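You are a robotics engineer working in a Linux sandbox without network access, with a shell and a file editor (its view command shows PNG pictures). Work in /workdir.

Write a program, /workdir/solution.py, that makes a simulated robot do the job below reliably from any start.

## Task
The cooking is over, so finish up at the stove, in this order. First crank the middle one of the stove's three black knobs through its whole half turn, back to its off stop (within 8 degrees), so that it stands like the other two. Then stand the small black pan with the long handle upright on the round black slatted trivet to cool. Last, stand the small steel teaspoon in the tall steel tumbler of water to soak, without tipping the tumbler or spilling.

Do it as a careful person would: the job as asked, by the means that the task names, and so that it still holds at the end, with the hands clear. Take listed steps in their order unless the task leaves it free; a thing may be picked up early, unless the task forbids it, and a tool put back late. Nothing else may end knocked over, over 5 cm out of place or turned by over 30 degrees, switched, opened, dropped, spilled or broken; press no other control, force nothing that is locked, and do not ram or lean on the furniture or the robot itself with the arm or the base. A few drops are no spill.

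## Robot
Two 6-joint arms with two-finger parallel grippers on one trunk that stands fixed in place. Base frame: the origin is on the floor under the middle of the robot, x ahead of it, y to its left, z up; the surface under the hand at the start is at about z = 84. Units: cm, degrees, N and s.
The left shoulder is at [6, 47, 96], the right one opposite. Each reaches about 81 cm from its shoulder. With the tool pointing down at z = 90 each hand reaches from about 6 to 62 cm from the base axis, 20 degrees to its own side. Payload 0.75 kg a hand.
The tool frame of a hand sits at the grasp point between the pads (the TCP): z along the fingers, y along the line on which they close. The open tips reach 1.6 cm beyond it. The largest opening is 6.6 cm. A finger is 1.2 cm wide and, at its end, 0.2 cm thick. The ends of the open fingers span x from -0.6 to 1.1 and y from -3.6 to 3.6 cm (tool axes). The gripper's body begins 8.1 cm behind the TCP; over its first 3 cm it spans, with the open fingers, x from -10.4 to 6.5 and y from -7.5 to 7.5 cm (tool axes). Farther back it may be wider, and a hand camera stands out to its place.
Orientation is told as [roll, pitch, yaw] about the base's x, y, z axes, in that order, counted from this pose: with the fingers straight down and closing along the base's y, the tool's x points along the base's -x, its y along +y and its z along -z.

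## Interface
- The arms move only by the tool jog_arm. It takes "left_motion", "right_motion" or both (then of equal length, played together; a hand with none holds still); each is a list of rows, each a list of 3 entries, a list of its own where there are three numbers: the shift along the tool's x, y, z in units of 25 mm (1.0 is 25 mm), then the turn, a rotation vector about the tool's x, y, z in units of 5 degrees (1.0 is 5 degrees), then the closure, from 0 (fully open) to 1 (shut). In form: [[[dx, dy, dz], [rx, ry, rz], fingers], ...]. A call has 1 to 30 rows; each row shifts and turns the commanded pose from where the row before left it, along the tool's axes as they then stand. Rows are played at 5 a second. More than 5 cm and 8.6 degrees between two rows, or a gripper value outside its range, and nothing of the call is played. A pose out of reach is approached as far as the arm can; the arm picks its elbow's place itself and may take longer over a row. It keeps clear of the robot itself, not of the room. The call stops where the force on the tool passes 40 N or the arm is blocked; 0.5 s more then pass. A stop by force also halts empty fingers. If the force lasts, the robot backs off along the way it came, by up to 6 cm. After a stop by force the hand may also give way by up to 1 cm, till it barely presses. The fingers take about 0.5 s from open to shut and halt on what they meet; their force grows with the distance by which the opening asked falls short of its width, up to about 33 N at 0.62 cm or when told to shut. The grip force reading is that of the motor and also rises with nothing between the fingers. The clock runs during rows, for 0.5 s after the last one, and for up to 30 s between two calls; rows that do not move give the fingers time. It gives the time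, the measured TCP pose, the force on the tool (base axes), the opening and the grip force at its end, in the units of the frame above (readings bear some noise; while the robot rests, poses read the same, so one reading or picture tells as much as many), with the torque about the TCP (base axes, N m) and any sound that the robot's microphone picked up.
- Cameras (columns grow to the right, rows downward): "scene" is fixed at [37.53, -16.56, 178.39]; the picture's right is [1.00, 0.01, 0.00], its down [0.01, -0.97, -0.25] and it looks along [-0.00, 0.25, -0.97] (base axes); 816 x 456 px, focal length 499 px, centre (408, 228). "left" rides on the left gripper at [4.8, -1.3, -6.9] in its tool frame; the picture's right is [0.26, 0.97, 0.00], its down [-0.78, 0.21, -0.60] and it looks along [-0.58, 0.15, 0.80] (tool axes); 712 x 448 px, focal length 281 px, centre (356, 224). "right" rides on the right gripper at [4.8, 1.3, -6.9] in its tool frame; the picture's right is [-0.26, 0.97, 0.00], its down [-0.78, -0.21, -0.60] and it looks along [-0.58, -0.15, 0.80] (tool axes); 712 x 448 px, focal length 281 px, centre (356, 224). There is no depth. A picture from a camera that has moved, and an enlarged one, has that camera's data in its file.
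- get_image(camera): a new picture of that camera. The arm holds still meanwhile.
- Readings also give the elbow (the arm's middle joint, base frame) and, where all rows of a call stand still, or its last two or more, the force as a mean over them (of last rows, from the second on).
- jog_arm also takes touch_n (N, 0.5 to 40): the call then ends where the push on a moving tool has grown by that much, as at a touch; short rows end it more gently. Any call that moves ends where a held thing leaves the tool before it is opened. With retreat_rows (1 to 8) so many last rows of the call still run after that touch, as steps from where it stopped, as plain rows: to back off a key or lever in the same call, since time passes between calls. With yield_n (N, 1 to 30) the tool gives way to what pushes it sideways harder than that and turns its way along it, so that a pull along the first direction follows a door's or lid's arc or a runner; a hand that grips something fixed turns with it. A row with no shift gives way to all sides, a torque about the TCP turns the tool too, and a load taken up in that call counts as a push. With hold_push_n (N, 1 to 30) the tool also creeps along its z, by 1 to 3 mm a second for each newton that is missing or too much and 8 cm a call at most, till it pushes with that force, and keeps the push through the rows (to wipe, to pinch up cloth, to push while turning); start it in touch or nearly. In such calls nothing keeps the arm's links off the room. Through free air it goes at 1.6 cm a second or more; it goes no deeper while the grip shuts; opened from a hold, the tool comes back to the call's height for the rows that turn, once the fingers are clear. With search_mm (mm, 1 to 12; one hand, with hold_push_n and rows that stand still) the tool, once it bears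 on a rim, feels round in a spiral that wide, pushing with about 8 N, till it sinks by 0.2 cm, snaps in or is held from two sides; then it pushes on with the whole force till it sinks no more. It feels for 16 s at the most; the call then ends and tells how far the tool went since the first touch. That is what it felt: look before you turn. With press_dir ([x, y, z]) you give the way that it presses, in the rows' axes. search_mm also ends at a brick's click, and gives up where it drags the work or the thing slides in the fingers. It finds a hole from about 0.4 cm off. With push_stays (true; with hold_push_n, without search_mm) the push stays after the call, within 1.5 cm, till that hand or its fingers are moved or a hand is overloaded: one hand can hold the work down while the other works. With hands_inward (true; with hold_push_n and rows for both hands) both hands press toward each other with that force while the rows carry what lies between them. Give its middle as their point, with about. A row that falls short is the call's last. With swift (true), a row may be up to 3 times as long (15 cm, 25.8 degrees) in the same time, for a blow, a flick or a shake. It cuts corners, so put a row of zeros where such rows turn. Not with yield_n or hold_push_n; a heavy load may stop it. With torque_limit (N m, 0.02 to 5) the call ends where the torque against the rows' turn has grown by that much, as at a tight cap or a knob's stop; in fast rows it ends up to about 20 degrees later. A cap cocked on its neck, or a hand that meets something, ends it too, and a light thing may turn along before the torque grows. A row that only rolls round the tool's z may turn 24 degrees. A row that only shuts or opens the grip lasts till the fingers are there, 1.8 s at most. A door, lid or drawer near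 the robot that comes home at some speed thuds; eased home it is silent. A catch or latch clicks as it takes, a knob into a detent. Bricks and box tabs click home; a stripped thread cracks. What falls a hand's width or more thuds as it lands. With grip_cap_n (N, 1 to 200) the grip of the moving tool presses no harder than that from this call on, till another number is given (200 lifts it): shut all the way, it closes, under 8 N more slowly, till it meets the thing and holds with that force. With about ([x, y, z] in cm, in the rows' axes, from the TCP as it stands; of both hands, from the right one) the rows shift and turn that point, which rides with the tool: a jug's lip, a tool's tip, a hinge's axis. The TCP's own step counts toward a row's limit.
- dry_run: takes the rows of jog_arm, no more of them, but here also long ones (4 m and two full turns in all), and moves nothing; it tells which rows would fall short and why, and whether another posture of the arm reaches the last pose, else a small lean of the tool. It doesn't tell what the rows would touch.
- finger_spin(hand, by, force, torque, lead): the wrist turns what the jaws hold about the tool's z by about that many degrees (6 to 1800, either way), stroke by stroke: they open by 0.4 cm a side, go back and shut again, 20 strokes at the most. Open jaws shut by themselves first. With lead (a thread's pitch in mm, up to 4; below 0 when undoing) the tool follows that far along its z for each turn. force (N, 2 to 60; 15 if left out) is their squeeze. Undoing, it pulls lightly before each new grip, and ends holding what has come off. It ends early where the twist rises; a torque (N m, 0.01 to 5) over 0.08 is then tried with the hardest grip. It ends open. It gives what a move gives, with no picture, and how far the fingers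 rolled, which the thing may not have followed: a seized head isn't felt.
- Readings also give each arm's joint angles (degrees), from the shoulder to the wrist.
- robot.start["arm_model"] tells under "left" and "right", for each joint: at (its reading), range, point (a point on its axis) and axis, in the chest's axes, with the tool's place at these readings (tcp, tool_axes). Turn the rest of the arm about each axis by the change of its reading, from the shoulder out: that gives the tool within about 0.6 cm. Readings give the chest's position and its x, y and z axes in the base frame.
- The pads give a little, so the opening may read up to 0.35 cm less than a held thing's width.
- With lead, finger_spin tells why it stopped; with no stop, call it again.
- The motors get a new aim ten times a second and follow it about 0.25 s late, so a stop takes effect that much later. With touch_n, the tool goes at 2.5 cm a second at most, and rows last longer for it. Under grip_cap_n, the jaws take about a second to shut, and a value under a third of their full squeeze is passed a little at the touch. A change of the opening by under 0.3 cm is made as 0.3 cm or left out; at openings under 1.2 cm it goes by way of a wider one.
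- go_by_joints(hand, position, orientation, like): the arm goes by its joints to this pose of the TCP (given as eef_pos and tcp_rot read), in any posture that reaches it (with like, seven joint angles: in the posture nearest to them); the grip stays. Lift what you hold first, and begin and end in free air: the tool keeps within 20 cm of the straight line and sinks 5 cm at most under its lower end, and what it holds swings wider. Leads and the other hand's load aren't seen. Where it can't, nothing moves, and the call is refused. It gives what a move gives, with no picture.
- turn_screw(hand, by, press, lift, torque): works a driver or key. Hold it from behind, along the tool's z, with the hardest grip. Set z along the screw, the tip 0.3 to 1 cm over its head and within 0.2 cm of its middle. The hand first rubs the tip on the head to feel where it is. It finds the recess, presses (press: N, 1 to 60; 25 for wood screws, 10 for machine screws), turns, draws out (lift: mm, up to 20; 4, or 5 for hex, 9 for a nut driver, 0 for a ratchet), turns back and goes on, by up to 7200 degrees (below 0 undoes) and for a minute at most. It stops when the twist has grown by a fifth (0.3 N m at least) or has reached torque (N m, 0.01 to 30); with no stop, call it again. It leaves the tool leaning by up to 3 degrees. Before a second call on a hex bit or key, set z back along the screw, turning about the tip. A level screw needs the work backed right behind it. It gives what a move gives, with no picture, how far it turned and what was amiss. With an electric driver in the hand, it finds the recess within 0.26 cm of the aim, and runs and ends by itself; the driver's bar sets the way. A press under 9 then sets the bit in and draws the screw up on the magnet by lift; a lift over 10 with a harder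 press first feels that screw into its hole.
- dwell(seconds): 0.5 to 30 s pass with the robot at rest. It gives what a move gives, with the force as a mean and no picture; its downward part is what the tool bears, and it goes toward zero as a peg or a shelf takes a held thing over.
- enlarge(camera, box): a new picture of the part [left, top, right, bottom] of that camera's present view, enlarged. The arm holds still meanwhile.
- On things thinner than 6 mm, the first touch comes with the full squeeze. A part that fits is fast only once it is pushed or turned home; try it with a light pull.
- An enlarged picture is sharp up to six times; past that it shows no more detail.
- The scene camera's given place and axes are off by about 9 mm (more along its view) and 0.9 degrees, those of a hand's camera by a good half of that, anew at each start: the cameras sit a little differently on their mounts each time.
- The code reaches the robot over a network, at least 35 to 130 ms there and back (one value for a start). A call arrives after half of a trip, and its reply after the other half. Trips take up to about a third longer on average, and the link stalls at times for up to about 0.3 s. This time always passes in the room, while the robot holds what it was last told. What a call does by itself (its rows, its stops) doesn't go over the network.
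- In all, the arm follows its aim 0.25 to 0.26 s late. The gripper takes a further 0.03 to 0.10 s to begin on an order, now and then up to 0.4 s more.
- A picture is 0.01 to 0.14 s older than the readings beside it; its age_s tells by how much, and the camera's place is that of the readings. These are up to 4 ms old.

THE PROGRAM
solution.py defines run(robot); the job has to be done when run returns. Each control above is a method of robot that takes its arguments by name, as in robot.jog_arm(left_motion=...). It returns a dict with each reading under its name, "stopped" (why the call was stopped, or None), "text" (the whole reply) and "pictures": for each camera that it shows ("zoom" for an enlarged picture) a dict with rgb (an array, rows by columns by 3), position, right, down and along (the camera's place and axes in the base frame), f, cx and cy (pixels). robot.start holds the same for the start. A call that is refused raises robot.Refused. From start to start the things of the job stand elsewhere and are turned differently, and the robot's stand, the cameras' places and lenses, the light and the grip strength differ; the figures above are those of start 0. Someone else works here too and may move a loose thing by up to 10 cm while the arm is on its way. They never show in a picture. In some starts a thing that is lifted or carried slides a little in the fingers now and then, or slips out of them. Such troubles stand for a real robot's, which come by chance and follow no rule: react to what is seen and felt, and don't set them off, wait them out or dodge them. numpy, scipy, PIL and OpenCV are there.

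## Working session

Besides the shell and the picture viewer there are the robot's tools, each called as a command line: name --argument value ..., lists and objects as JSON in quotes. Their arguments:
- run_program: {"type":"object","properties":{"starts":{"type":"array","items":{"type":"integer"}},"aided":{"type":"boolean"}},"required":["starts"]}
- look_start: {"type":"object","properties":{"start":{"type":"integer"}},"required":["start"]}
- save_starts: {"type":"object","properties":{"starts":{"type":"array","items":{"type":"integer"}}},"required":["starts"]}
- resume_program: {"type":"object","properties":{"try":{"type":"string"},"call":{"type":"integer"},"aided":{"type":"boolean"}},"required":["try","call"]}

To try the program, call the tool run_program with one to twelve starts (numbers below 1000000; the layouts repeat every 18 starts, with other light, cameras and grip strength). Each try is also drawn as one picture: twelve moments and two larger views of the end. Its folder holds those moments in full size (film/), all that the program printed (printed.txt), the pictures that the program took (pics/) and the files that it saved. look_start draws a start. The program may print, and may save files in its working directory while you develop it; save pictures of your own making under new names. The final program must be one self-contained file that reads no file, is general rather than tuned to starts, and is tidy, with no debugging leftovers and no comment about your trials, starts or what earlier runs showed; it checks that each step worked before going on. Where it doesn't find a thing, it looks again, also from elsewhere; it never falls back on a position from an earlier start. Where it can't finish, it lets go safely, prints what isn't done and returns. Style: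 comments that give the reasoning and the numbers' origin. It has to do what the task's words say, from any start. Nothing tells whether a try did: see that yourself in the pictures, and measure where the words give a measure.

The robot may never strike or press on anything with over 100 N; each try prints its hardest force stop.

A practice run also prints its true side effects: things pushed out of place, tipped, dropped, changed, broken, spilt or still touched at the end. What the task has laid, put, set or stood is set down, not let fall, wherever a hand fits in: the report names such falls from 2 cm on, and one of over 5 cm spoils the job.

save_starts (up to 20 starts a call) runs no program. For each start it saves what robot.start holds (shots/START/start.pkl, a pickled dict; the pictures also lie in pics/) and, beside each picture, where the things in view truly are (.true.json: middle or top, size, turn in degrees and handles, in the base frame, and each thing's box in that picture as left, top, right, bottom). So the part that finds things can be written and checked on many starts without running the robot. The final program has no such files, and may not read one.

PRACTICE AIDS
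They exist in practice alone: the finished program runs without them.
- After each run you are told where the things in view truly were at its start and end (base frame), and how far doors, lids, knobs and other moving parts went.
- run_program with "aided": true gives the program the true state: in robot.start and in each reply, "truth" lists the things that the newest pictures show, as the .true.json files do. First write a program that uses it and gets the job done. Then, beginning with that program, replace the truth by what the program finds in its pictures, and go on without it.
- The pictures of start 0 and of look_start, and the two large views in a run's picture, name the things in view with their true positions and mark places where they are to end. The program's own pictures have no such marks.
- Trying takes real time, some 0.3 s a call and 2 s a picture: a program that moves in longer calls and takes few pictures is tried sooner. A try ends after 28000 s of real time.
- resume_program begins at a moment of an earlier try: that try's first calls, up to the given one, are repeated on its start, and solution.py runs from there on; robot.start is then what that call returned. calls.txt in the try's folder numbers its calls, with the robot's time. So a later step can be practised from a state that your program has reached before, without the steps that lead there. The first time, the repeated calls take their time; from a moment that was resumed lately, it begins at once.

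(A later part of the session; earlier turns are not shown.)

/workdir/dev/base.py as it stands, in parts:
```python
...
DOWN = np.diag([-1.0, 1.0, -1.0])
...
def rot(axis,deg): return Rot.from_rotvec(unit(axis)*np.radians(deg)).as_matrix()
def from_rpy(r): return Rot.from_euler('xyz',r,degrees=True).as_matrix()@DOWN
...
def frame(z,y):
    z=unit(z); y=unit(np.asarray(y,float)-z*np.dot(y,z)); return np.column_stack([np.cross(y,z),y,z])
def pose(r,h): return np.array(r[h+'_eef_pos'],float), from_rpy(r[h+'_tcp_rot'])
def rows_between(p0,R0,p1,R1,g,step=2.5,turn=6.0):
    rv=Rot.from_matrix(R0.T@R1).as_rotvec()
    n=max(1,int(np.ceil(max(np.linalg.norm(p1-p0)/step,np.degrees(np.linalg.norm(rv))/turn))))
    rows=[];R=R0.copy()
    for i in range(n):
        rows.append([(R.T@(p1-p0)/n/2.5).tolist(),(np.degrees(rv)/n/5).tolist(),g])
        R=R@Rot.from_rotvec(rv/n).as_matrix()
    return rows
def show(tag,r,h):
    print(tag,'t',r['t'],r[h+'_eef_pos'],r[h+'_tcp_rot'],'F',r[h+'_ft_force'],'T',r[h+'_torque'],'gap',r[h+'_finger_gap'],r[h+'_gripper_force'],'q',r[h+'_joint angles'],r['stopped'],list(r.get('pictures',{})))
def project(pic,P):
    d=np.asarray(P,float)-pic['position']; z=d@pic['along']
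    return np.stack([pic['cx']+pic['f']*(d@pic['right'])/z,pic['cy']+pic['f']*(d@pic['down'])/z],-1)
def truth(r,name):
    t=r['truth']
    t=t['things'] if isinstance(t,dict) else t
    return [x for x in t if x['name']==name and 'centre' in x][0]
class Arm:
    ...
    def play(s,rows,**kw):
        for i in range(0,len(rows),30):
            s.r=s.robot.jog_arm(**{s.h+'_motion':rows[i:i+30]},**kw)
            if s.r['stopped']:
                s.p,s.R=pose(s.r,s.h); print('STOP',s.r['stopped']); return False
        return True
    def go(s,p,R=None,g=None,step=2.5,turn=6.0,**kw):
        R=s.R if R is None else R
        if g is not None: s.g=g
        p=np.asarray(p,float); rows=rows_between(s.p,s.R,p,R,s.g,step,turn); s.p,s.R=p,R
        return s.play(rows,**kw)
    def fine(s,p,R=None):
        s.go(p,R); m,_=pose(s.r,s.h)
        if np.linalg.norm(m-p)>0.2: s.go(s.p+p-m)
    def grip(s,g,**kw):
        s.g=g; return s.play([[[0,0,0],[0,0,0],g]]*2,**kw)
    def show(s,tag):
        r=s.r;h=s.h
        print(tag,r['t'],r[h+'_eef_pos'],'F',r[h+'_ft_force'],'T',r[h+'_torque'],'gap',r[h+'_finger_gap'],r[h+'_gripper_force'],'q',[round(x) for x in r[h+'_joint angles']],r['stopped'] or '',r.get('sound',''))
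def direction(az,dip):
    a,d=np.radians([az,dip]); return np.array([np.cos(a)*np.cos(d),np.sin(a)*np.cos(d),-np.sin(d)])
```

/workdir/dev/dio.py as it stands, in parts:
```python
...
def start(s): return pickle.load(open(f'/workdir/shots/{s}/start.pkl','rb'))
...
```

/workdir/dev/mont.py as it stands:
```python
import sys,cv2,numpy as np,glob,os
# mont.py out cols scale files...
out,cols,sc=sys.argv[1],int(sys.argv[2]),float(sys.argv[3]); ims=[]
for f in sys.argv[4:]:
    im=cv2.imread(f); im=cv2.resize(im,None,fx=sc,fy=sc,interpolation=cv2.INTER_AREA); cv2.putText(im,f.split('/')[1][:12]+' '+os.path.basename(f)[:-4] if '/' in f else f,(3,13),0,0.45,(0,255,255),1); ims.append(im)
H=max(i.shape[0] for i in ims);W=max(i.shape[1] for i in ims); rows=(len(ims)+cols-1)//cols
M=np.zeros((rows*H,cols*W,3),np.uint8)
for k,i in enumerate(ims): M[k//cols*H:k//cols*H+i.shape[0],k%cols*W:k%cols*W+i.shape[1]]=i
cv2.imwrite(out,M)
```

View /workdir/tmp/m.png

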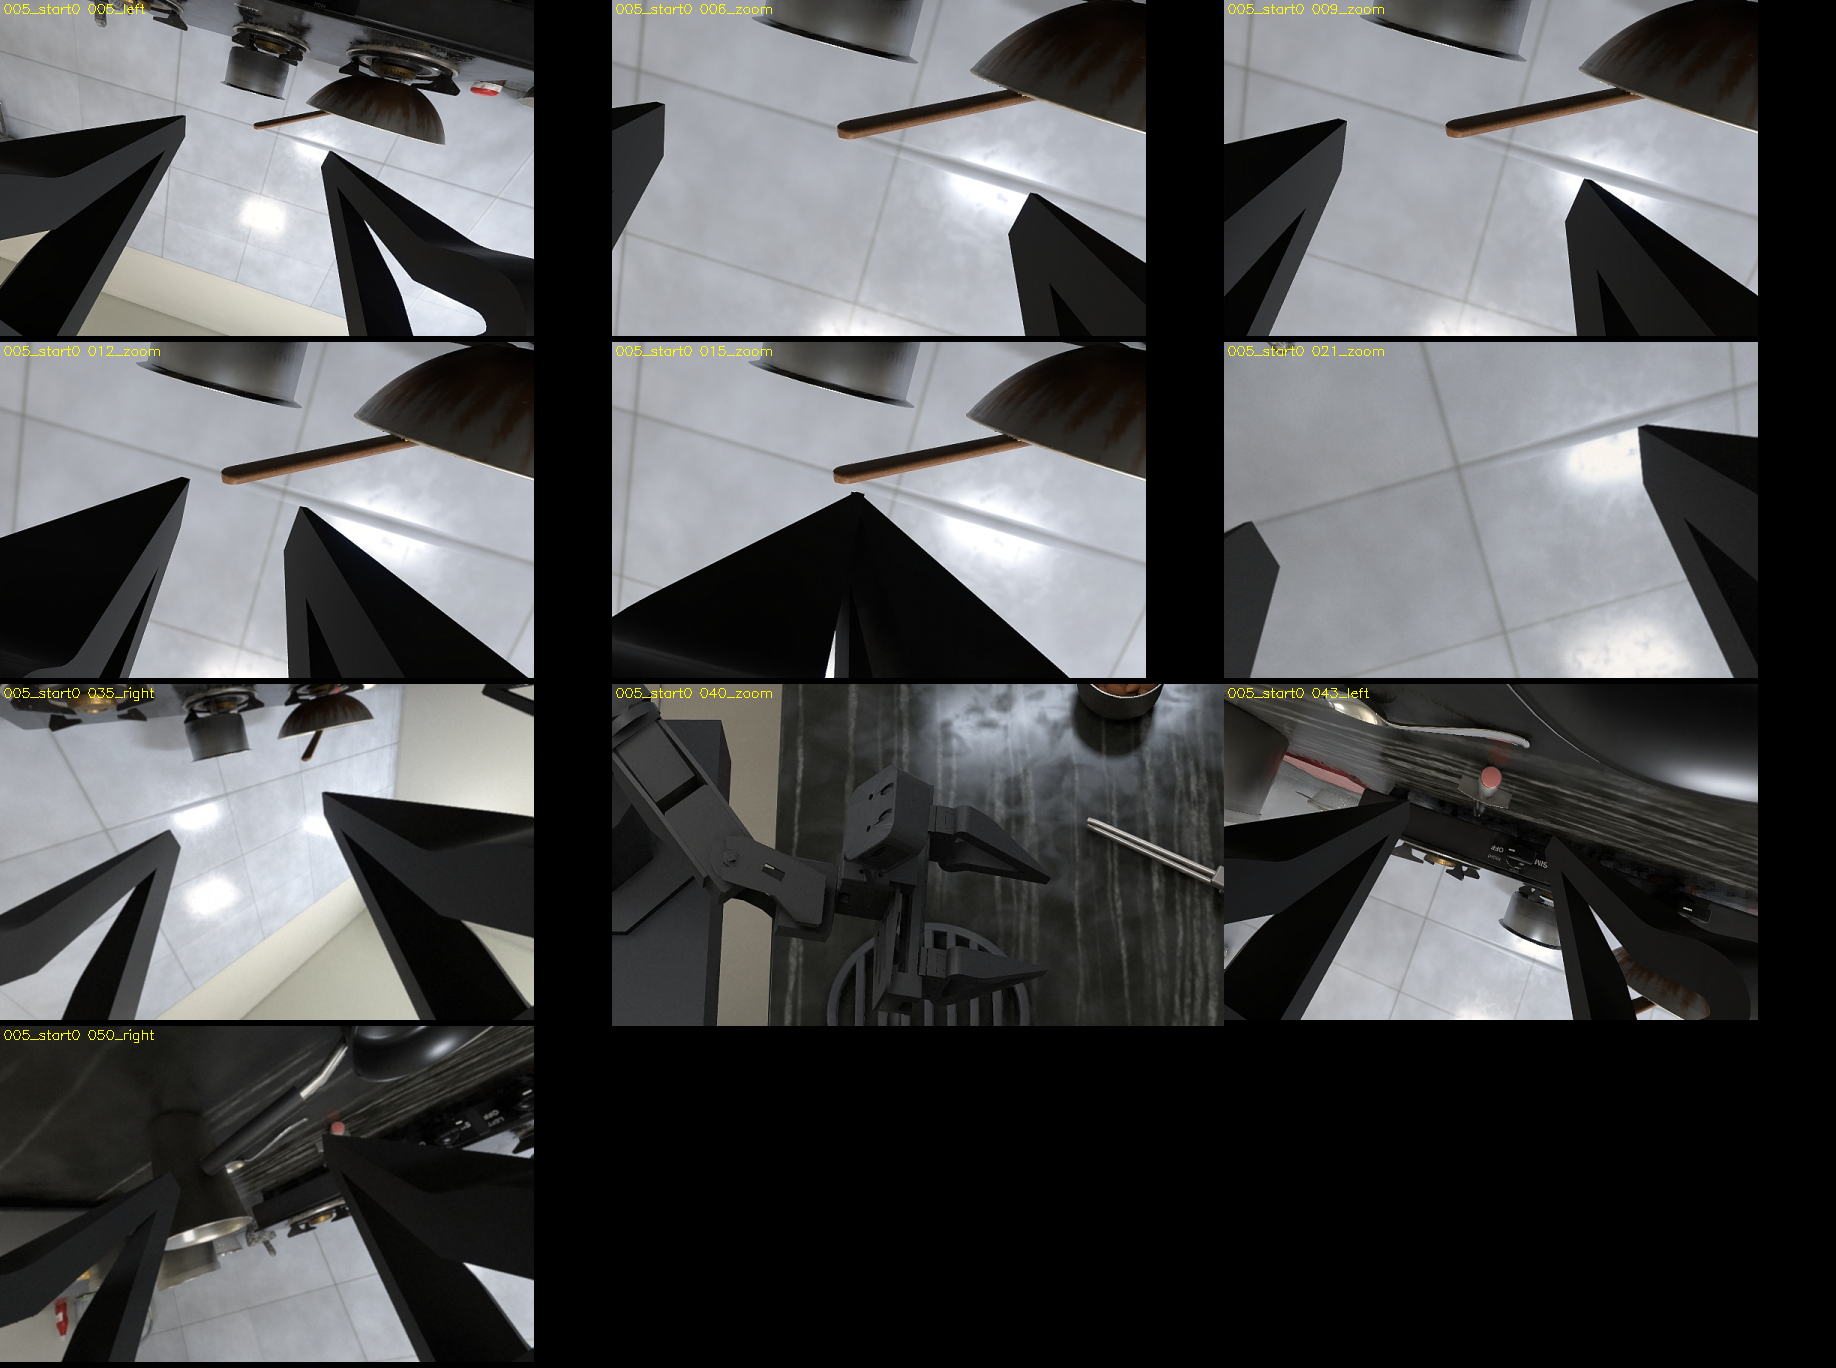

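```bash
cd /workdir
cat > dev/kin.py <<'E'
import numpy as np
from base import *
UP=np.array([0,0,1.0])
L1,L2,L3=30.59,30.0,20.0
def ik(h,p,R):
    s=-1 if h=='left' else 1
    S=np.array([6,-47*s,96.0]); w=p-L3*R[:,2]-S
    a=np.arctan2(w[1],w[0]); D=np.linalg.norm(w); Dc=min(D,L1+L2-1e-3)
    line=np.arctan2(np.hypot(w[0],w[1]),w[2])
    u=line-np.arccos((L1**2+Dc**2-L2**2)/(2*L1*Dc)); f=line+np.arccos((L2**2+Dc**2-L1**2)/(2*L2*Dc))
    F=rot(UP,np.degrees(a))@rot([0,1,0],np.degrees(f))
    r5,r6,r7=Rot.from_matrix(F.T@R).as_euler('ZYZ',degrees=True)
    q2=np.degrees(u)-11.25
    return np.array([s*np.degrees(a),q2,np.degrees(f)-q2,s*r5,r6,s*r7]),D
def fk(h,q):
    s=-1 if h=='left' else 1
    S=np.array([6,-47*s,96.0]); A=rot(UP,s*q[0]); F=A@rot([0,1,0],q[1]+q[2])
    R=F@Rot.from_euler('ZYZ',[s*q[3],q[4],s*q[5]],degrees=True).as_matrix()
    return S+L1*(A@rot([0,1,0],q[1]+11.25))[:,2]+L2*F[:,2]+L3*R[:,2],R
E
cat > tmp/k.py <<'E'
import sys; sys.path.insert(0,'dev')
from kin import *; from dio import start
np.set_printoptions(precision=1,suppress=True)
d=start(0)
for h in ('left','right'):
    p,R=pose(d,h); q,D=ik(h,p,R); print(q,d[h+'_joint angles'],fk(h,q)[0],p)
print(ik('left',np.array([60.35, 12.53, 98.78]),from_rpy([-0.4, -54.0, 0.4])),[42.0, 35.2, 0.0, 67.4, -50.7, 44.3, 69.2])
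for off in ([0,0,0],[0,5,0],[5,5,0]):
    off=np.array(off); print('--',off)
    for az,dip in ((0,25),(0,30),(-10,25),(-10,30),(-15,25),(-20,30),(-20,35)):
        z=direction(az,dip); print('knob',az,dip,*ik('left',np.array([71,12.4,88.9])+off,frame(z,[0,1,0])))
    for tau,sig in ((15,20),(20,20),(25,15),(10,30),(20,30)):
        R=rot([0,1,0],-sig)@rot([1,0,0],-tau)@frame([0,0,-1],[-1,0,0])
        print('pan',tau,sig,R[:,0],*ik('left',np.array([42,-7,89])+off,R),*ik('left',np.array([38,17,93])+off,R))
    for tau,sig,psi in ((40,0,0),(40,0,15),(35,0,20),(35,10,10),(30,10,20)):
        R=rot(UP,psi)@rot([0,1,0],-sig)@rot([1,0,0],-tau)@frame([0,0,-1],[1,0,0])
        print('spoon',tau,sig,psi,R[:,0],*ik('left',np.array([55,-1,85.5])+off,R))
E
python3 tmp/k.py
```

```text
[40.1  5.3 89.1  0.  86.3 39.9] [40.0, 5.4, 0.0, 89.1, 0.0, 86.3, 39.9] [ 35.4  22.3 103. ] [ 35.4  22.3 103. ]
[51.7 15.8 74.7 -0.1 90.1 51.7] [51.7, 15.8, 0.0, 74.8, 0.0, 90.1, 51.6] [ 33.1 -12.7 102.9] [ 33.1 -12.7 102.9]
(array([ 42.1,  35.1,  67.5, -50.8,  44.3,  69.4]), np.float64(53.42780580831919)) [42.0, 35.2, 0.0, 67.4, -50.7, 44.3, 69.2]
-- [0 0 0]
knob 0 25 [ 36.4  61.7  43.  -67.4  35.6  80.3] 58.27646323663055
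knob 0 30 [ 36.   62.8  37.7 -54.5  38.7  67.5] 58.9822341909872
knob -10 25 [ 33.7  56.9  52.6 -71.6  22.6  84.9] 56.69332471438047
knob -10 30 [ 33.4  57.6  48.1 -52.2  25.8  66.5] 57.48896181182893
knob -15 25 [ 32.2  55.5  55.4 -72.4  16.3  85.6] 56.14084138786602
knob -20 30 [ 30.5  55.1  53.  -36.9  15.2  51.5] 56.61058039623698
knob -20 35 [ 30.3  56.6  47.3 -21.9  23.1  38.1] 57.62439513962048
pan 15 20 [-0.1 -1.   0.2] [ 59.   51.3  44.4  -9.8  61.3 149.3] 58.069571633465536 [ 44.4   5.9 112.1  -4.3  37.4 134.6] 38.60864859990518
pan 20 20 [-0.1 -0.9  0.3] [ 57.9  47.4  52.7  -6.6  52.6 147.1] 56.6761253916108 [ 42.2   4.7 114.8   4.   32.7 125.8] 37.48638541154207
pan 25 15 [-0.1 -0.9  0.4] [ 55.5  46.4  54.8   3.4  50.  140.6] 56.260508850592565 [ 38.3   5.3 114.3  19.   34.9 111.7] 37.69028678122176
pan 10 30 [-0.1 -1.   0.2] [ 62.6  51.4  46.3 -24.2  60.6 157.9] 57.77590471056214 [ 50.1   5.3 115.2 -27.8  34.9 157. ] 37.30952962766453
pan 20 30 [-0.2 -0.9  0.3] [ 60.6  44.3  61.2 -20.6  43.4 156.3] 54.9344559695723 [ 45.7   2.5 120.7 -14.9  22.3 142.3] 34.978805424775324
spoon 40 0 0 [ 0.   0.8 -0.6] [ 35.6  71.   17.7  34.   69.1 -60.4] 60.49263693452182
spoon 40 0 15 [-0.2  0.7 -0.6] [ 37.9  57.7  44.2  31.   48.7 -51.7] 58.09763434452072
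spoon 35 0 20 [-0.3  0.8 -0.6] [ 39.5  59.   39.5  21.5  52.4 -39.3] 58.7524594671875
spoon 35 10 10 [-0.   0.8 -0.6] [ 40.1  56.7  44.6  20.6  47.3 -52.9] 58.04775293306949
spoon 30 10 20 [-0.2  0.8 -0.5] [ 42.8  58.   40.2   7.   50.9 -32.8] 58.66462274235762
-- [0 5 0]
knob 0 25 [ 32.3  53.8  58.8 -78.8  29.6  92.2] 55.45400046317986
knob 0 30 [ 31.8  54.1  55.2 -63.3  30.8  76.9] 56.1952306709427
knob -10 25 [ 29.3  50.8  64.9 -88.   17.4 100.6] 54.07965242394811
knob -10 30 [ 29.   51.   61.3 -61.6  18.7  75.1] 54.90043239208606
knob -15 25 [ 27.7  49.9  66.7 -95.   11.5 106.9] 53.64427289971867
knob -20 30 [ 25.9  49.5  64.1 -38.5   8.2  51.5] 54.249400359303664
knob -20 35 [ 25.8  50.3  59.6 -17.6  16.   32.1] 55.27751997987757
pan 15 20 [-0.1 -1.   0.2] [ 56.2  40.   65.5  -9.6  51.2 148. ] 53.9336533039872 [ 38.    0.3 119.3   0.1  35.6 125.3] 35.600443195716885
pan 20 20 [-0.1 -0.9  0.3] [ 55.   37.6  70.8  -5.5  44.  144.4] 52.58885070117738 [ 35.4  -0.7 121.6  10.1  32.  114.5] 34.62128131493414
pan 25 15 [-0.1 -0.9  0.4] [ 52.3  37.1  71.9   6.2  42.5 135.5] 52.295014183722564 [ 31.2   0.5 120.5  24.2  35.9 101.1] 35.07251587780494
pan 10 30 [-0.1 -1.   0.2] [ 60.1  40.1  67.4 -26.1  50.6 160.3] 53.45825287696318 [ 44.2  -0.8 123.1 -25.1  31.1 150. ] 33.93715716690135
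pan 20 30 [-0.2 -0.9  0.3] [ 57.7  35.4  77.6 -21.8  35.4 156.6] 50.70698651406935 [ 38.8  -3.2 127.7  -4.6  20.  127.2] 31.889196565756013
spoon 40 0 0 [ 0.   0.8 -0.6] [ 31.6  56.5  46.6  39.2  59.9 -73.5] 57.7314181813437
spoon 40 0 15 [-0.2  0.7 -0.6] [ 33.8  49.6  60.1  37.1  44.5 -62.2] 55.17709803018462
spoon 35 0 20 [-0.3  0.8 -0.6] [ 35.6  49.8  57.5  26.8  45.9 -48.7] 55.71937367184471
spoon 35 10 10 [-0.   0.8 -0.6] [ 36.1  48.3  61.   26.5  41.5 -62.5] 54.977941336271485
spoon 30 10 20 [-0.2  0.8 -0.5] [ 39.   48.3  59.   11.   42.5 -39.8] 55.409569303383776
-- [5 5 0]
knob 0 25 [ 29.7  67.9  30.5 -56.   32.8  64.8] 59.7401423664442
knob 0 30 [ 29.3  72.8  17.7 -40.7  40.6  48.8] 60.4954450302134
knob -10 25 [ 26.9  62.4  41.5 -52.7  19.4  62.6] 58.49017882719483
knob -10 30 [ 26.7  64.3  34.8 -34.4  26.1  45.1] 59.316808498498325
knob -15 25 [ 25.4  61.2  44.1 -43.3  13.8  53.4] 58.11731923726673
knob -20 30 [ 23.8  62.   39.3 -10.1  19.   21.8] 58.781271703444304
knob -20 35 [23.7 65.4 29.7 -6.1 30.1 19.2] 59.805133465796665
pan 15 20 [-0.1 -1.   0.2] [ 51.9  47.3  51.9  -6.9  56.8 141.8] 56.813429229406836 [ 33.1   7.2 110.3   3.4  37.8 118.2] 39.32325441544219
pan 20 20 [-0.1 -0.9  0.3] [ 50.6  44.4  58.3  -2.4  49.4 138.2] 55.554553882666276 [ 30.7   6.4 112.4  13.2  34.8 108.1] 38.46237588760155
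pan 25 15 [-0.1 -0.9  0.4] [ 48.2  44.3  58.9   8.2  48.9 131. ] 55.43333442319507 [ 27.1   7.8 110.9  25.1  39.4  97.3] 39.091782087760066
pan 10 30 [-0.1 -1.   0.2] [ 55.6  46.4  55.8 -22.5  53.7 152.5] 56.074094066298755 [ 38.4   5.5 115.  -19.3  30.9 139.9] 37.39317934155563
pan 20 30 [-0.2 -0.9  0.3] [ 53.1  41.1  67.2 -15.9  38.5 147.3] 53.4998057871187 [ 33.3   3.6 119.3   4.3  21.7 114.5] 35.60830795658275
spoon 40 0 0 [ 0.   0.8 -0.6] [ 29.2  74.   11.9  35.5  75.1 -64.3] 62.031577807026494
spoon 40 0 15 [-0.2  0.7 -0.6] [ 31.1  62.7  34.2  32.3  56.5 -55.6] 59.38214388150737
spoon 35 0 20 [-0.3  0.8 -0.6] [ 32.8  64.2  29.3  23.7  59.6 -44.4] 59.836557917287145
spoon 35 10 10 [-0.   0.8 -0.6] [ 33.2  60.6  36.9  23.6  53.3 -59.2] 59.073151964578415
spoon 30 10 20 [-0.2  0.8 -0.5] [ 36.   60.9  34.4  11.   54.8 -40.7] 59.35280498159076
```

```bash
cd /workdir; cat > dev/e4.py <<'E'
def travel(A,p,R):
    q0,_=ik(A.h,A.p,A.R); q1,_=ik(A.h,np.array(p,float),R)
    n=int(max(np.abs(q1-q0).max()/6,np.linalg.norm(p-A.p)/2.5))+1; rows=[]; pp,RR=A.p,A.R
    for i in range(1,n+1):
        Rn=fk(A.h,q0+(q1-q0)*i/n)[1] if i<n else R; pn=A.p+(p-A.p)*i/n
        rows+=rows_between(pp,RR,pn,Rn,A.g,4.5,8); pp,RR=pn,Rn
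    A.p,A.R=pp,RR; return A.play(rows)
def tiles(robot):
    sc=robot.get_image(camera='scene')['pictures']['scene']
    X,Y=np.meshgrid([26,80],[-32,48]); uv=project(sc,np.stack([X.ravel(),Y.ravel(),[84]*4],-1))
    lo=np.clip(uv.min(0),0,[816,456]); hi=np.clip(uv.max(0),0,[816,456])
    nx,ny=np.ceil((hi-lo)/[400,224]).astype(int)
    for i in range(nx):
        for j in range(ny):
            a=lo+(hi-lo-[408,228])*[i/max(1,nx-1),j/max(1,ny-1)]; a=np.clip(a,0,[408,228]).astype(int)
            robot.enlarge(camera='scene',box=[int(a[0]),int(a[1]),int(a[0]+408),int(a[1]+228)])
def run(robot):
    A=Arm(robot,'left'); B=Arm(robot,'right'); snap=lambda t:(A.show(t),robot.get_image(camera='left'))
    def T(n):
        t=truth(robot.get_image(camera='scene'),n); return np.array(t['centre']),t
    B.go([16,-20,108],DOWN); A.go([16,20,108],DOWN); tiles(robot)
    k,_=T('middle gas knob'); pan,_=T('small black tempering pan'); tr,_=T('trivet'); sp,_=T('teaspoon'); tu,_=T('steel tumbler')
    travel(A,k+[-20,0,20],frame(direction(-5,25),[0,1,0])); snap('cal'); A.grip(0.6); snap('cal'); A.grip(0)
    A.go(k+[-14,0,9],frame(direction(-10,35),[0,1,0])); snap('k1')
    A.go(k+[-9,0,4],frame(direction(-10,28),[0,1,0])); snap('k2')
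    A.go(k+[-5,0,1],frame(direction(-10,28),[0,1,0])); snap('k3')
    A.go(k+[-14,0,14]); 
    Rp=rot([0,1,0],-20)@rot([1,0,0],-18)@frame([0,0,-1],[-1,0,0])
    g=pan+[0,-5.3,1.6]
    travel(A,g+[0,3,14],Rp); snap('p1'); A.fine(g-5*Rp[:,2]); snap('p2')
    pan2,_=T('small black tempering pan'); print(pan2-pan); g=g+pan2-pan; pan=pan2; A.fine(g-5*Rp[:,2])
    A.fine(g); snap('p3'); A.grip(1); snap('grip')
    A.go(A.p+[0,1.5,0.7]);A.go(A.p+[0,0,3.0]); snap('lift'); print(T('small black tempering pan')[1])
    d=tr-(pan+[0,5.9,0]); d[2]=0; A.go(A.p+d*0.45-[0,1.5,0]); snap('half'); A.go(A.p+d*0.55); snap('over'); print(T('small black tempering pan')[1])
    for i in range(5):
        A.go(A.p+[0,0,-0.5]); A.show('down')
    print(T('small black tempering pan')[1]); A.grip(0.3); snap('open'); A.go(A.p-7*Rp[:,2]); snap('away'); A.go(A.p+[0,0,8]);print(T('small black tempering pan')[1])
    Rs=rot(UP,12)@rot([0,1,0],-6)@rot([1,0,0],-36)@frame([0,0,-1],[1,0,0]); A.g=0.5
    g=sp+[0,4,0.9]
    travel(A,g+[-4,6,14],Rs); snap('s1'); A.fine(g+[0,2,4]); snap('s2')
    sp2,_=T('teaspoon'); print(sp2-sp); g=g+sp2-sp; A.fine(g+[0,2,4]); A.fine(g+[0,0,1.5]); snap('s3')
    for i in range(5):
        A.go(A.p+[0,0,-0.4]); A.show('down')
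    A.grip(1); snap('grip'); A.go(A.p+[-1,1,3]); snap('lift'); print(T('teaspoon')[1])
    st=np.array([-np.cos(np.radians(36)),0,np.sin(np.radians(36))])
    z=direction(-45,24); Ri=frame(z,np.cross(z,UP)); s=Ri@st; print('s',s)
    top=tu+[0,0,7.2]-11*s; print(ik('left',top,Ri),ik('left',top-[0,0,11],Ri))
    A.go(A.p+[-6,5,14]); travel(A,top+[-3,6,0],Ri); snap('t1'); A.fine(top); snap('t2'); print(T('teaspoon')[1]); tu2,_=T('steel tumbler'); print(tu2-tu)
    A.go(A.p+tu2-tu)
    A.go(A.p+[0,0,-6]); snap('t3'); A.go(A.p+[0,0,-5]); snap('t4'); print(T('teaspoon')[1])
    A.grip(0.6); snap('rel'); A.go(A.p-4*Ri[:,2]+[0,0,3]); snap('away'); A.go(A.p+[-5,10,8]); A.g=0; travel(A,np.array([16,20,108.]),DOWN); tiles(robot); print(T('teaspoon')[1])
E
(cat dev/base.py; tail -n +3 dev/kin.py; cat dev/e4.py) > solution.py
```

```text
(no output)
```

run_program --starts '[3]' --aided true

```text
start 3: the program ran to its end; ended at 94 s after 108 calls; force stops 0; side effects: trivet was pushed out of place; picture: runs/006_start3/film.png
truly, at the start (base frame, cm): middle gas knob middle [72.7, 12.4, 88.9], turned to 180.0 degrees (shut 0.0, open 180.0); small black tempering pan middle [42.0, -1.7, 87.3], turned -90.0 degrees; trivet top [38.0, 28.0, 85.8], turned -90.0 degrees; teaspoon middle [55.0, -5.0, 84.7], turned -90.0 degrees; tumbler top [44.0, -17.0, 84.4], turned -90.0 degrees; steel tumbler middle [44.0, -17.0, 89.2], turned -90.0 degrees; trivet middle [38.0, 28.0, 84.9], turned -90.0 degrees; lighter plunger middle [60.1, -3.6, 85.0], slid to -0.0 (shut 0.0, open 1.4); steel gas lighter middle [68.0, -5.5, 84.9], turned 166.0 degrees; kitchen scale middle [40.0, -42.0, 84.9], turned -86.0 degrees; right gas knob middle [72.7, 1.2,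 88.9], turned to -0.0 degrees (shut 0.0, open 180.0); kitchen scale tare button middle [31.8, -48.1, 85.9], slid to -0.0 (shut 0.0, open 0.2); tall steel besan tin lid middle [65.0, -40.0, 96.5], turned -90.0 degrees
truly, at the end (base frame, cm): middle gas knob middle [72.7, 12.4, 88.9], turned to 180.0 degrees (shut 0.0, open 180.0); small black tempering pan middle [38.5, 20.3, 87.3], turned -92.0 degrees; trivet top [35.9, 41.1, 85.8], turned -88.0 degrees; teaspoon middle [55.5, -13.2, 84.7], turned -90.0 degrees; tumbler top [44.0, -17.0, 84.4], turned -89.0 degrees; trivet middle [35.9, 41.1, 84.9], turned -88.0 degrees; steel tumbler middle [44.0, -17.0, 89.2], turned -89.0 degrees; kitchen scale tare button middle [31.8, -48.1, 85.9], slid to -0.0 (shut 0.0, open 0.2); kitchen scale middle [40.0, -42.0, 84.9], turned -86.0 degrees
truly, parts that move: middle gas knob turns from 0 (shut) to 180 (open) degrees: 180 at the start, 180 to 180 on the way, 180 at the end; lighter plunger slides from 0 (shut) to 14 (open) mm: -0 at the start, -0 to -0 on the way, -0 at the end; right gas knob turns from 0 (shut) to 180 (open) degrees: -0 at the start, -0 to -0 on the way, -0 at the end; kitchen scale tare button slides from 0 (shut) to 2 (open) mm: -0 at the start, -0 to -0 on the way, -0 at the end; left gas knob turns from 0 (shut) to 180 (open) degrees: -0 at the start, -0 to -0 on the way, -0 at the end; pot tongs handle turns from -6 (shut) to 35 (open) degrees: -6 at the start, -6 to -6 on the way, -6 at the end
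T [-0.28, -0.21, 0.08] gap 3.31 0.0 q [41, 71, 0, 13, 19, 65, -42]  
down 59.7 [55.53, -3.46, 87.09] F [-1.1, 2.3, 4.7] T [0.2, 0.34, -0.18] gap 3.31 0.0 q [41, 71, 0, 12, 19, 65, -42]  
down 60.6 [55.51, -3.36, 85.4] F [5.0, -0.5, 1.2] T [0.36, 0.37, -0.21] gap 3.31 0.6 q [41, 72, 0, 13, 19, 64, -42]  
down 61.5 [55.58, -3.46, 85.51] F [10.2, -4.2, 4.1] T [0.39, 0.48, -0.26] gap 3.31 0.8 q [41, 71, 0, 16, 19, 62, -43]  
down 62.4 [55.64, -3.6, 85.7] F [-2.0, 2.7, 3.4] T [0.13, 0.24, -0.1] gap 3.31 0.0 q [41, 71, 0, 16, 19, 62, -43]  
grip 63.5 [55.64, -3.58, 85.78] F [-10.1, 9.4, 1.7] T [-0.34, -0.2, 0.08] gap 0.0 25.9 q [41, 71, 0, 16, 19, 62, -43]  
lift 64.6 [54.34, -2.43, 85.96] F [27.5, -23.7, -2.9] T [0.32, 0.23, -0.13] gap 0.0 25.4 q [41, 62, 0, 32, 20, 57, -45]  
{'name': 'teaspoon', 'centre': [55.5, -13.2, 84.7], 'size': [14.0, 2.9, 1.4], 'yaw': -90.0, 'tilt': 0, 'foot_top_z': [84.0, 85.4], 'handles': [[55.5, -11.2, 84.7]]}
s [ 0.14701577 -0.14701577 -0.9781476 ]
(array([  64.62229184,   42.84244529,   44.57080486,  -34.57306005,
         32.72665364, -141.64546618]), np.float64(58.04673056348436)) (array([  64.62229184,   46.42643168,   59.16270598,  -62.37882664,
         20.25786973, -110.89998996]), np.float64(55.37099499538378))
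t1 74.5 [38.63, 3.54, 104.96] F [6.9, -14.3, -2.9] T [0.07, 0.05, 0.44] gap 0.0 25.4 q [57, 6, 0, 108, -80, 11, -94]  
t2 77.6 [42.52, -15.63, 107.44] F [-9.8, 24.4, -4.9] T [-0.19, -0.24, -0.16] gap 0.0 25.8 q [65, 44, 0, 42, -34, 34, -143]  
{'name': 'teaspoon', 'centre': [55.5, -13.2, 84.7], 'size': [14.0, 2.9, 1.4], 'yaw': -90.0, 'tilt': 0, 'foot_top_z': [84.0, 85.4], 'handles': [[55.5, -11.2, 84.7]]}
[0. 0. 0.]
t3 79.9 [42.57, -15.71, 101.88] F [1.0, -2.6, 5.5] T [0.21, 0.15, 0.29] gap 0.0 25.6 q [65, 44, 0, 52, -46, 26, -128]  
t4 81.0 [42.55, -15.73, 97.03] F [-0.2, -1.9, 5.2] T [0.18, 0.08, 0.38] gap 0.0 26.0 q [65, 47, 0, 57, -60, 21, -113]  
{'name': 'teaspoon', 'centre': [55.5, -13.2, 84.7], 'size': [14.0, 2.9, 1.4], 'yaw': -90.0, 'tilt': 0, 'foot_top_z': [84.0, 85.4], 'handles': [[55.5, -11.2, 84.7]]}
rel 82.4 [42.45, -15.75, 96.66] F [-0.6, -2.3, 3.3] T [0.29, -0.08, 0.35] gap 2.61 0.1 q [65, 47, 0, 57, -61, 21, -113]  
away 83.7 [40.16, -13.38, 98.62] F [8.8, -19.3, -4.0] T [-0.23, 0.05, -0.3] gap 2.61 0.0 q [66, 39, 0, 68, -62, 22, -112]  
{'name': 'teaspoon', 'centre': [55.5, -13.2, 84.7], 'size': [14.0, 2.9, 1.4], 'yaw': -90.0, 'tilt': 0, 'foot_top_z': [84.0, 85.4], 'handles': [[55.5, -11.2, 84.7]]}
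```

```bash
cd /workdir; d=$(ls -d runs/* | tail -1); head -c 3500 $d/printed.txt | cut -c1-170; python3 dev/mont.py tmp/m.png 5 0.5 $(ls $d/pics/*left.png | tail -n +2 )
```

```text
cal 9.0 [52.32, 12.65, 109.08] F [-10.2, 10.8, -1.8] T [0.05, 0.14, 0.39] gap 6.59 0.1 q [49, 16, 0, 85, -64, 44, 81]  
cal 10.3 [52.43, 12.59, 109.18] F [-10.0, 11.1, -2.3] T [0.15, -0.08, 0.15] gap 2.61 0.1 q [49, 16, 0, 85, -64, 44, 81]  
k1 13.4 [58.35, 12.43, 98.16] F [-13.1, 9.7, 0.1] T [0.31, 0.03, 0.27] gap 6.59 0.1 q [41, 29, 0, 80, -53, 32, 73]  
k2 14.7 [63.46, 12.36, 93.08] F [-12.2, 9.0, 3.5] T [0.13, 0.05, 0.35] gap 6.59 0.0 q [38, 40, 0, 75, -75, 25, 93]  
k3 15.8 [67.51, 12.22, 89.97] F [-14.9, 9.5, 4.0] T [0.24, -0.02, 0.32] gap 6.59 0.1 q [36, 50, 0, 63, -70, 24, 86]  
p1 22.9 [42.13, -3.76, 103.24] F [-15.3, 23.9, -9.1] T [-0.23, -0.3, -0.03] gap 6.59 0.1 q [57, 41, 0, 37, -6, 76, 144]  
p2 25.1 [40.34, -5.52, 93.34] F [2.5, -1.5, 5.4] T [0.29, 0.29, 0.05] gap 6.59 0.1 q [59, 41, 0, 56, -8, 57, 149]  
[0. 0. 0.]
p3 28.7 [42.1, -7.04, 88.92] F [-13.4, 20.3, -0.4] T [0.18, 0.01, 0.04] gap 6.59 0.0 q [58, 49, 0, 49, -8, 56, 148]  
grip 30.2 [42.15, -7.17, 88.87] F [-13.2, 21.3, -0.5] T [-0.23, 0.01, -0.06] gap 1.05 32.8 q [58, 50, 0, 48, -8, 56, 148]  
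lift 32.1 [42.02, -5.49, 89.12] F [-0.7, -1.4, -10.1] T [-0.43, -0.32, -0.02] gap 1.05 32.4 q [58, 48, 0, 51, -8, 59, 147]  
{'name': 'small black tempering pan', 'centre': [41.9, -0.1, 87.6], 'size': [24.7, 12.9, 6.7], 'yaw': -90.0, 'tilt': 2, 'foot_top_z': [83.8, 91.4]}
half 33.7 [40.15, 3.2, 90.5] F [12.1, -18.5, -3.2] T [0.21, 0.1, -0.04] gap 1.01 33.0 q [54, 28, 0, 84, -6, 44, 144]  
over 35.6 [38.18, 16.07, 91.61] F [10.2, -14.8, -1.5] T [0.25, 0.2, -0.13] gap 1.01 32.4 q [44, 8, 0, 113, 1, 33, 129]  
{'name': 'small black tempering pan', 'centre': [38.4, 20.9, 89.4], 'size': [24.7, 12.9, 6.7], 'yaw': -93.0, 'tilt': 12, 'foot_top_z': [83.5, 95.3]}
down 36.5 [38.31, 16.33, 91.46] F [7.7, -10.7, 1.1] T [0.46, 0.33, 0.0] gap 1.01 33.1 q [43, 8, 0, 113, 1, 33, 129]  
down 37.3 [38.37, 16.26, 91.42] F [5.4, -9.3, 3.7] T [0.44, 0.3, -0.02] gap 1.01 32.8 q [43, 8, 0, 114, 1, 32, 129]  
down 38.1 [38.35, 16.27, 91.21] F [5.5, -6.3, 6.8] T [0.43, 0.32, -0.01] gap 1.01 32.9 q [43, 8, 0, 114, 1, 31, 129]  
down 38.9 [38.43, 16.21, 91.08] F [0.1, -3.4, 7.4] T [0.39, 0.37, 0.02] gap 1.01 32.7 q [43, 8, 0, 114, 1, 30, 129]  
down 39.7 [38.5, 16.15, 90.67] F [1.7, -3.1, 7.2] T [0.4, 0.34, -0.01] gap 1.01 32.9 q [43, 9, 0, 115, 1, 29, 129]  
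{'name': 'small black tempering pan', 'centre': [38.6, 21.0, 88.9], 'size': [24.7, 12.9, 6.7], 'yaw': -92.0, 'tilt': 9, 'foot_top_z': [83.6, 94.1]}
open 41.0 [38.47, 16.34, 90.48] F [0.7, -1.7, 5.5] T [0.07, 0.22, 0.05] gap 4.6 0.2 q [43, 9, 0, 115, 0, 29, 129]  
away 42.3 [36.18, 18.56, 95.41] F [9.6, -10.0, -2.3] T [-0.25, -0.24, 0.02] gap 4.6 0.0 q [43, -1, 0, 116, 0, 39, 130]  
{'name': 'small black tempering pan', 'centre': [38.5, 20.3, 87.3], 'size': [24.7, 12.9, 6.7], 'yaw': -92.0, 'tilt': 0, 'foot_top_z': [84.0, 90.7]}
s1 51.3 [50.85, 4.97, 99.69] F [-18.0, 12.3, -3.6] T [-0.12, -0.33, 0.16] gap 3.31 0.1 q [37, 33, 0, 62, 23, 56, -51]  
s2 53.8 [55.14, 0.96, 89.64] F [-19.6, 17.0, -0.3] T [0.0, 0.01, -0.01] gap 3.31 0.1 q [38, 52, 0, 46, 24, 53, -52]  
[ 0.5 -8.2  0. ]
s3 58.0 [55.57, -3.34, 87.85] F [-6.9, 6.3, 2.2] T [-0.32, -0.19, 0.1] gap 3.31 0.0 q [41, 70, 0, 14, 19, 64, -42]  
down 58.9 [55.61, -3.4, 87.13] F [-4.9, 4.2, 2.6] T [-0.28, -0.21, 0.08] gap 3.31 0.0 q [41, 71, 0, 13, 19, 65, -42]  
down 59.7 [55.53, -3.46, 87.09] F [-1.1, 2.3, 4.7] T [0.2, 0.34, -0.18] gap 3.31 0.0 q [41, 71, 0, 12, 19, 65, -42]  
down 60.6 [55.51, -3.
```

View /workdir/tmp/m.png

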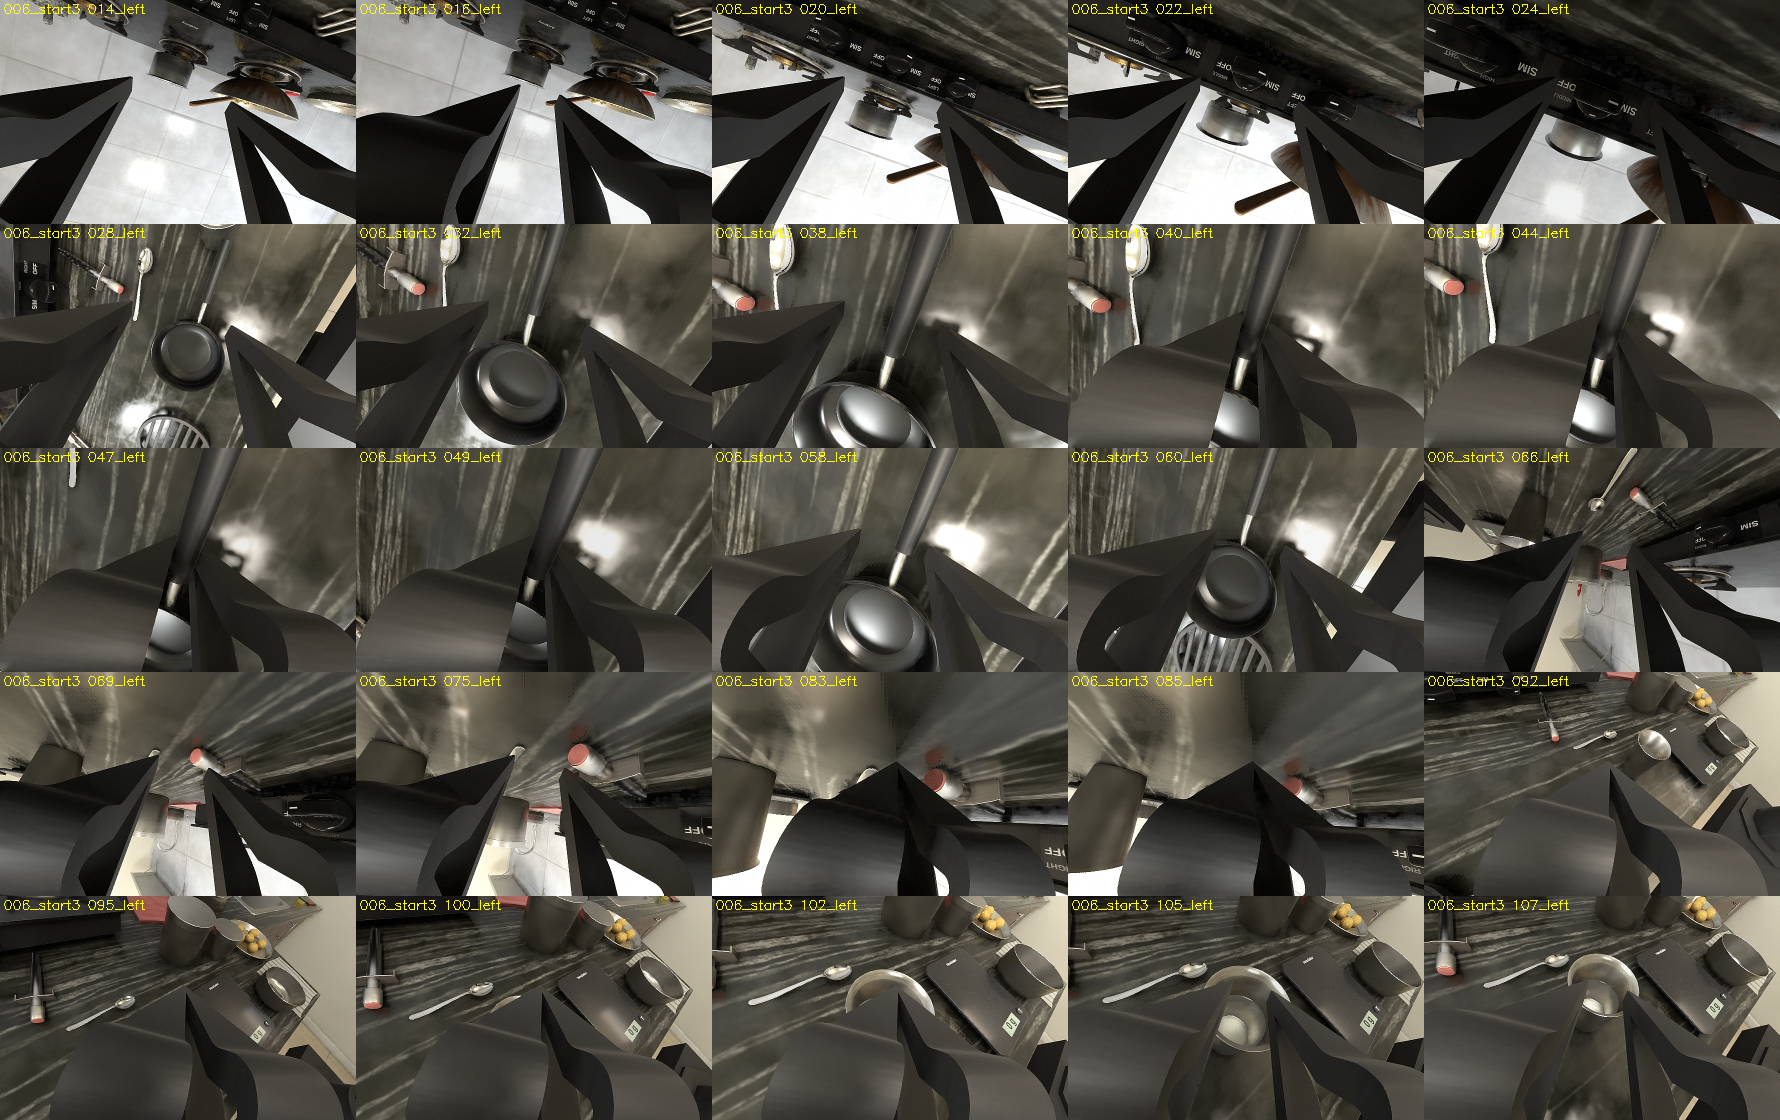

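```bash
cd /workdir
cat > dev/e5.py <<'E'
def run(robot):
    np.set_printoptions(precision=2,suppress=True)
    A=Arm(robot,'left'); B=Arm(robot,'right')
    def T(n):
        t=truth(A.r,n); return np.array(t['centre']),t
    def rep(tag):
        p,R=pose(A.r,'left'); e=np.degrees(Rot.from_matrix(R@A.R.T).as_rotvec()); t=T('small black tempering pan')[1]
        print(f"{tag:6s} cz {A.p[2]:.1f} err",p-A.p,e.round(1),'F',A.r['left_ft_force'],'pan',t['tilt'],t['foot_top_z'],A.r['left_finger_gap'])
    B.go([16,-20,108],DOWN); robot.get_image(camera='scene')
    pan,_=T('small black tempering pan')
    Rp=rot([0,1,0],-20)@rot([1,0,0],-18)@frame([0,0,-1],[-1,0,0]); g=pan+[0,-5.3,1.6]
    travel(A,g+[0,3,14],Rp); rep('hi')
    A.go(g+[0,0,6]); rep('down'); A.grip(0); rep('wait')
    for d in (1,1,1,-1,-1,-1): A.go(A.p+[0,0,d]); rep(f'z{d}')
    for d in (1,1,-1,-1): A.go(A.p+[d,0,0]); rep(f'x{d}')
    robot.get_image(camera='scene'); A.grip(0); pan2,_=T('small black tempering pan'); g=g+pan2-pan
    A.fine(g); rep('at'); A.grip(1); rep('grip'); robot.get_image(camera='left')
    A.go(A.p+[0,1.5,0.5]); rep('off')
    for i in range(7): A.go(A.p+[0,0,1]); rep('up')
    robot.get_image(camera='left'); A.r=robot.dwell(seconds=3); rep('dwell')
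    A.go(A.p,rot([1,0,0],6)@A.R); rep('level'); robot.get_image(camera='left')
    A.go(A.p+[0,5,0]); rep('y5'); A.go(A.p+[0,-4,0]); rep('y-4'); robot.get_image(camera='left')
    A.go(A.p+[0,0,-7],Rp); rep('down'); A.grip(0)
E
sed -n '1,7p' dev/e4.py > dev/travel.py; (cat dev/base.py; tail -n +3 dev/kin.py; cat dev/travel.py dev/e5.py) > solution.py
```

```text
(no output)
```

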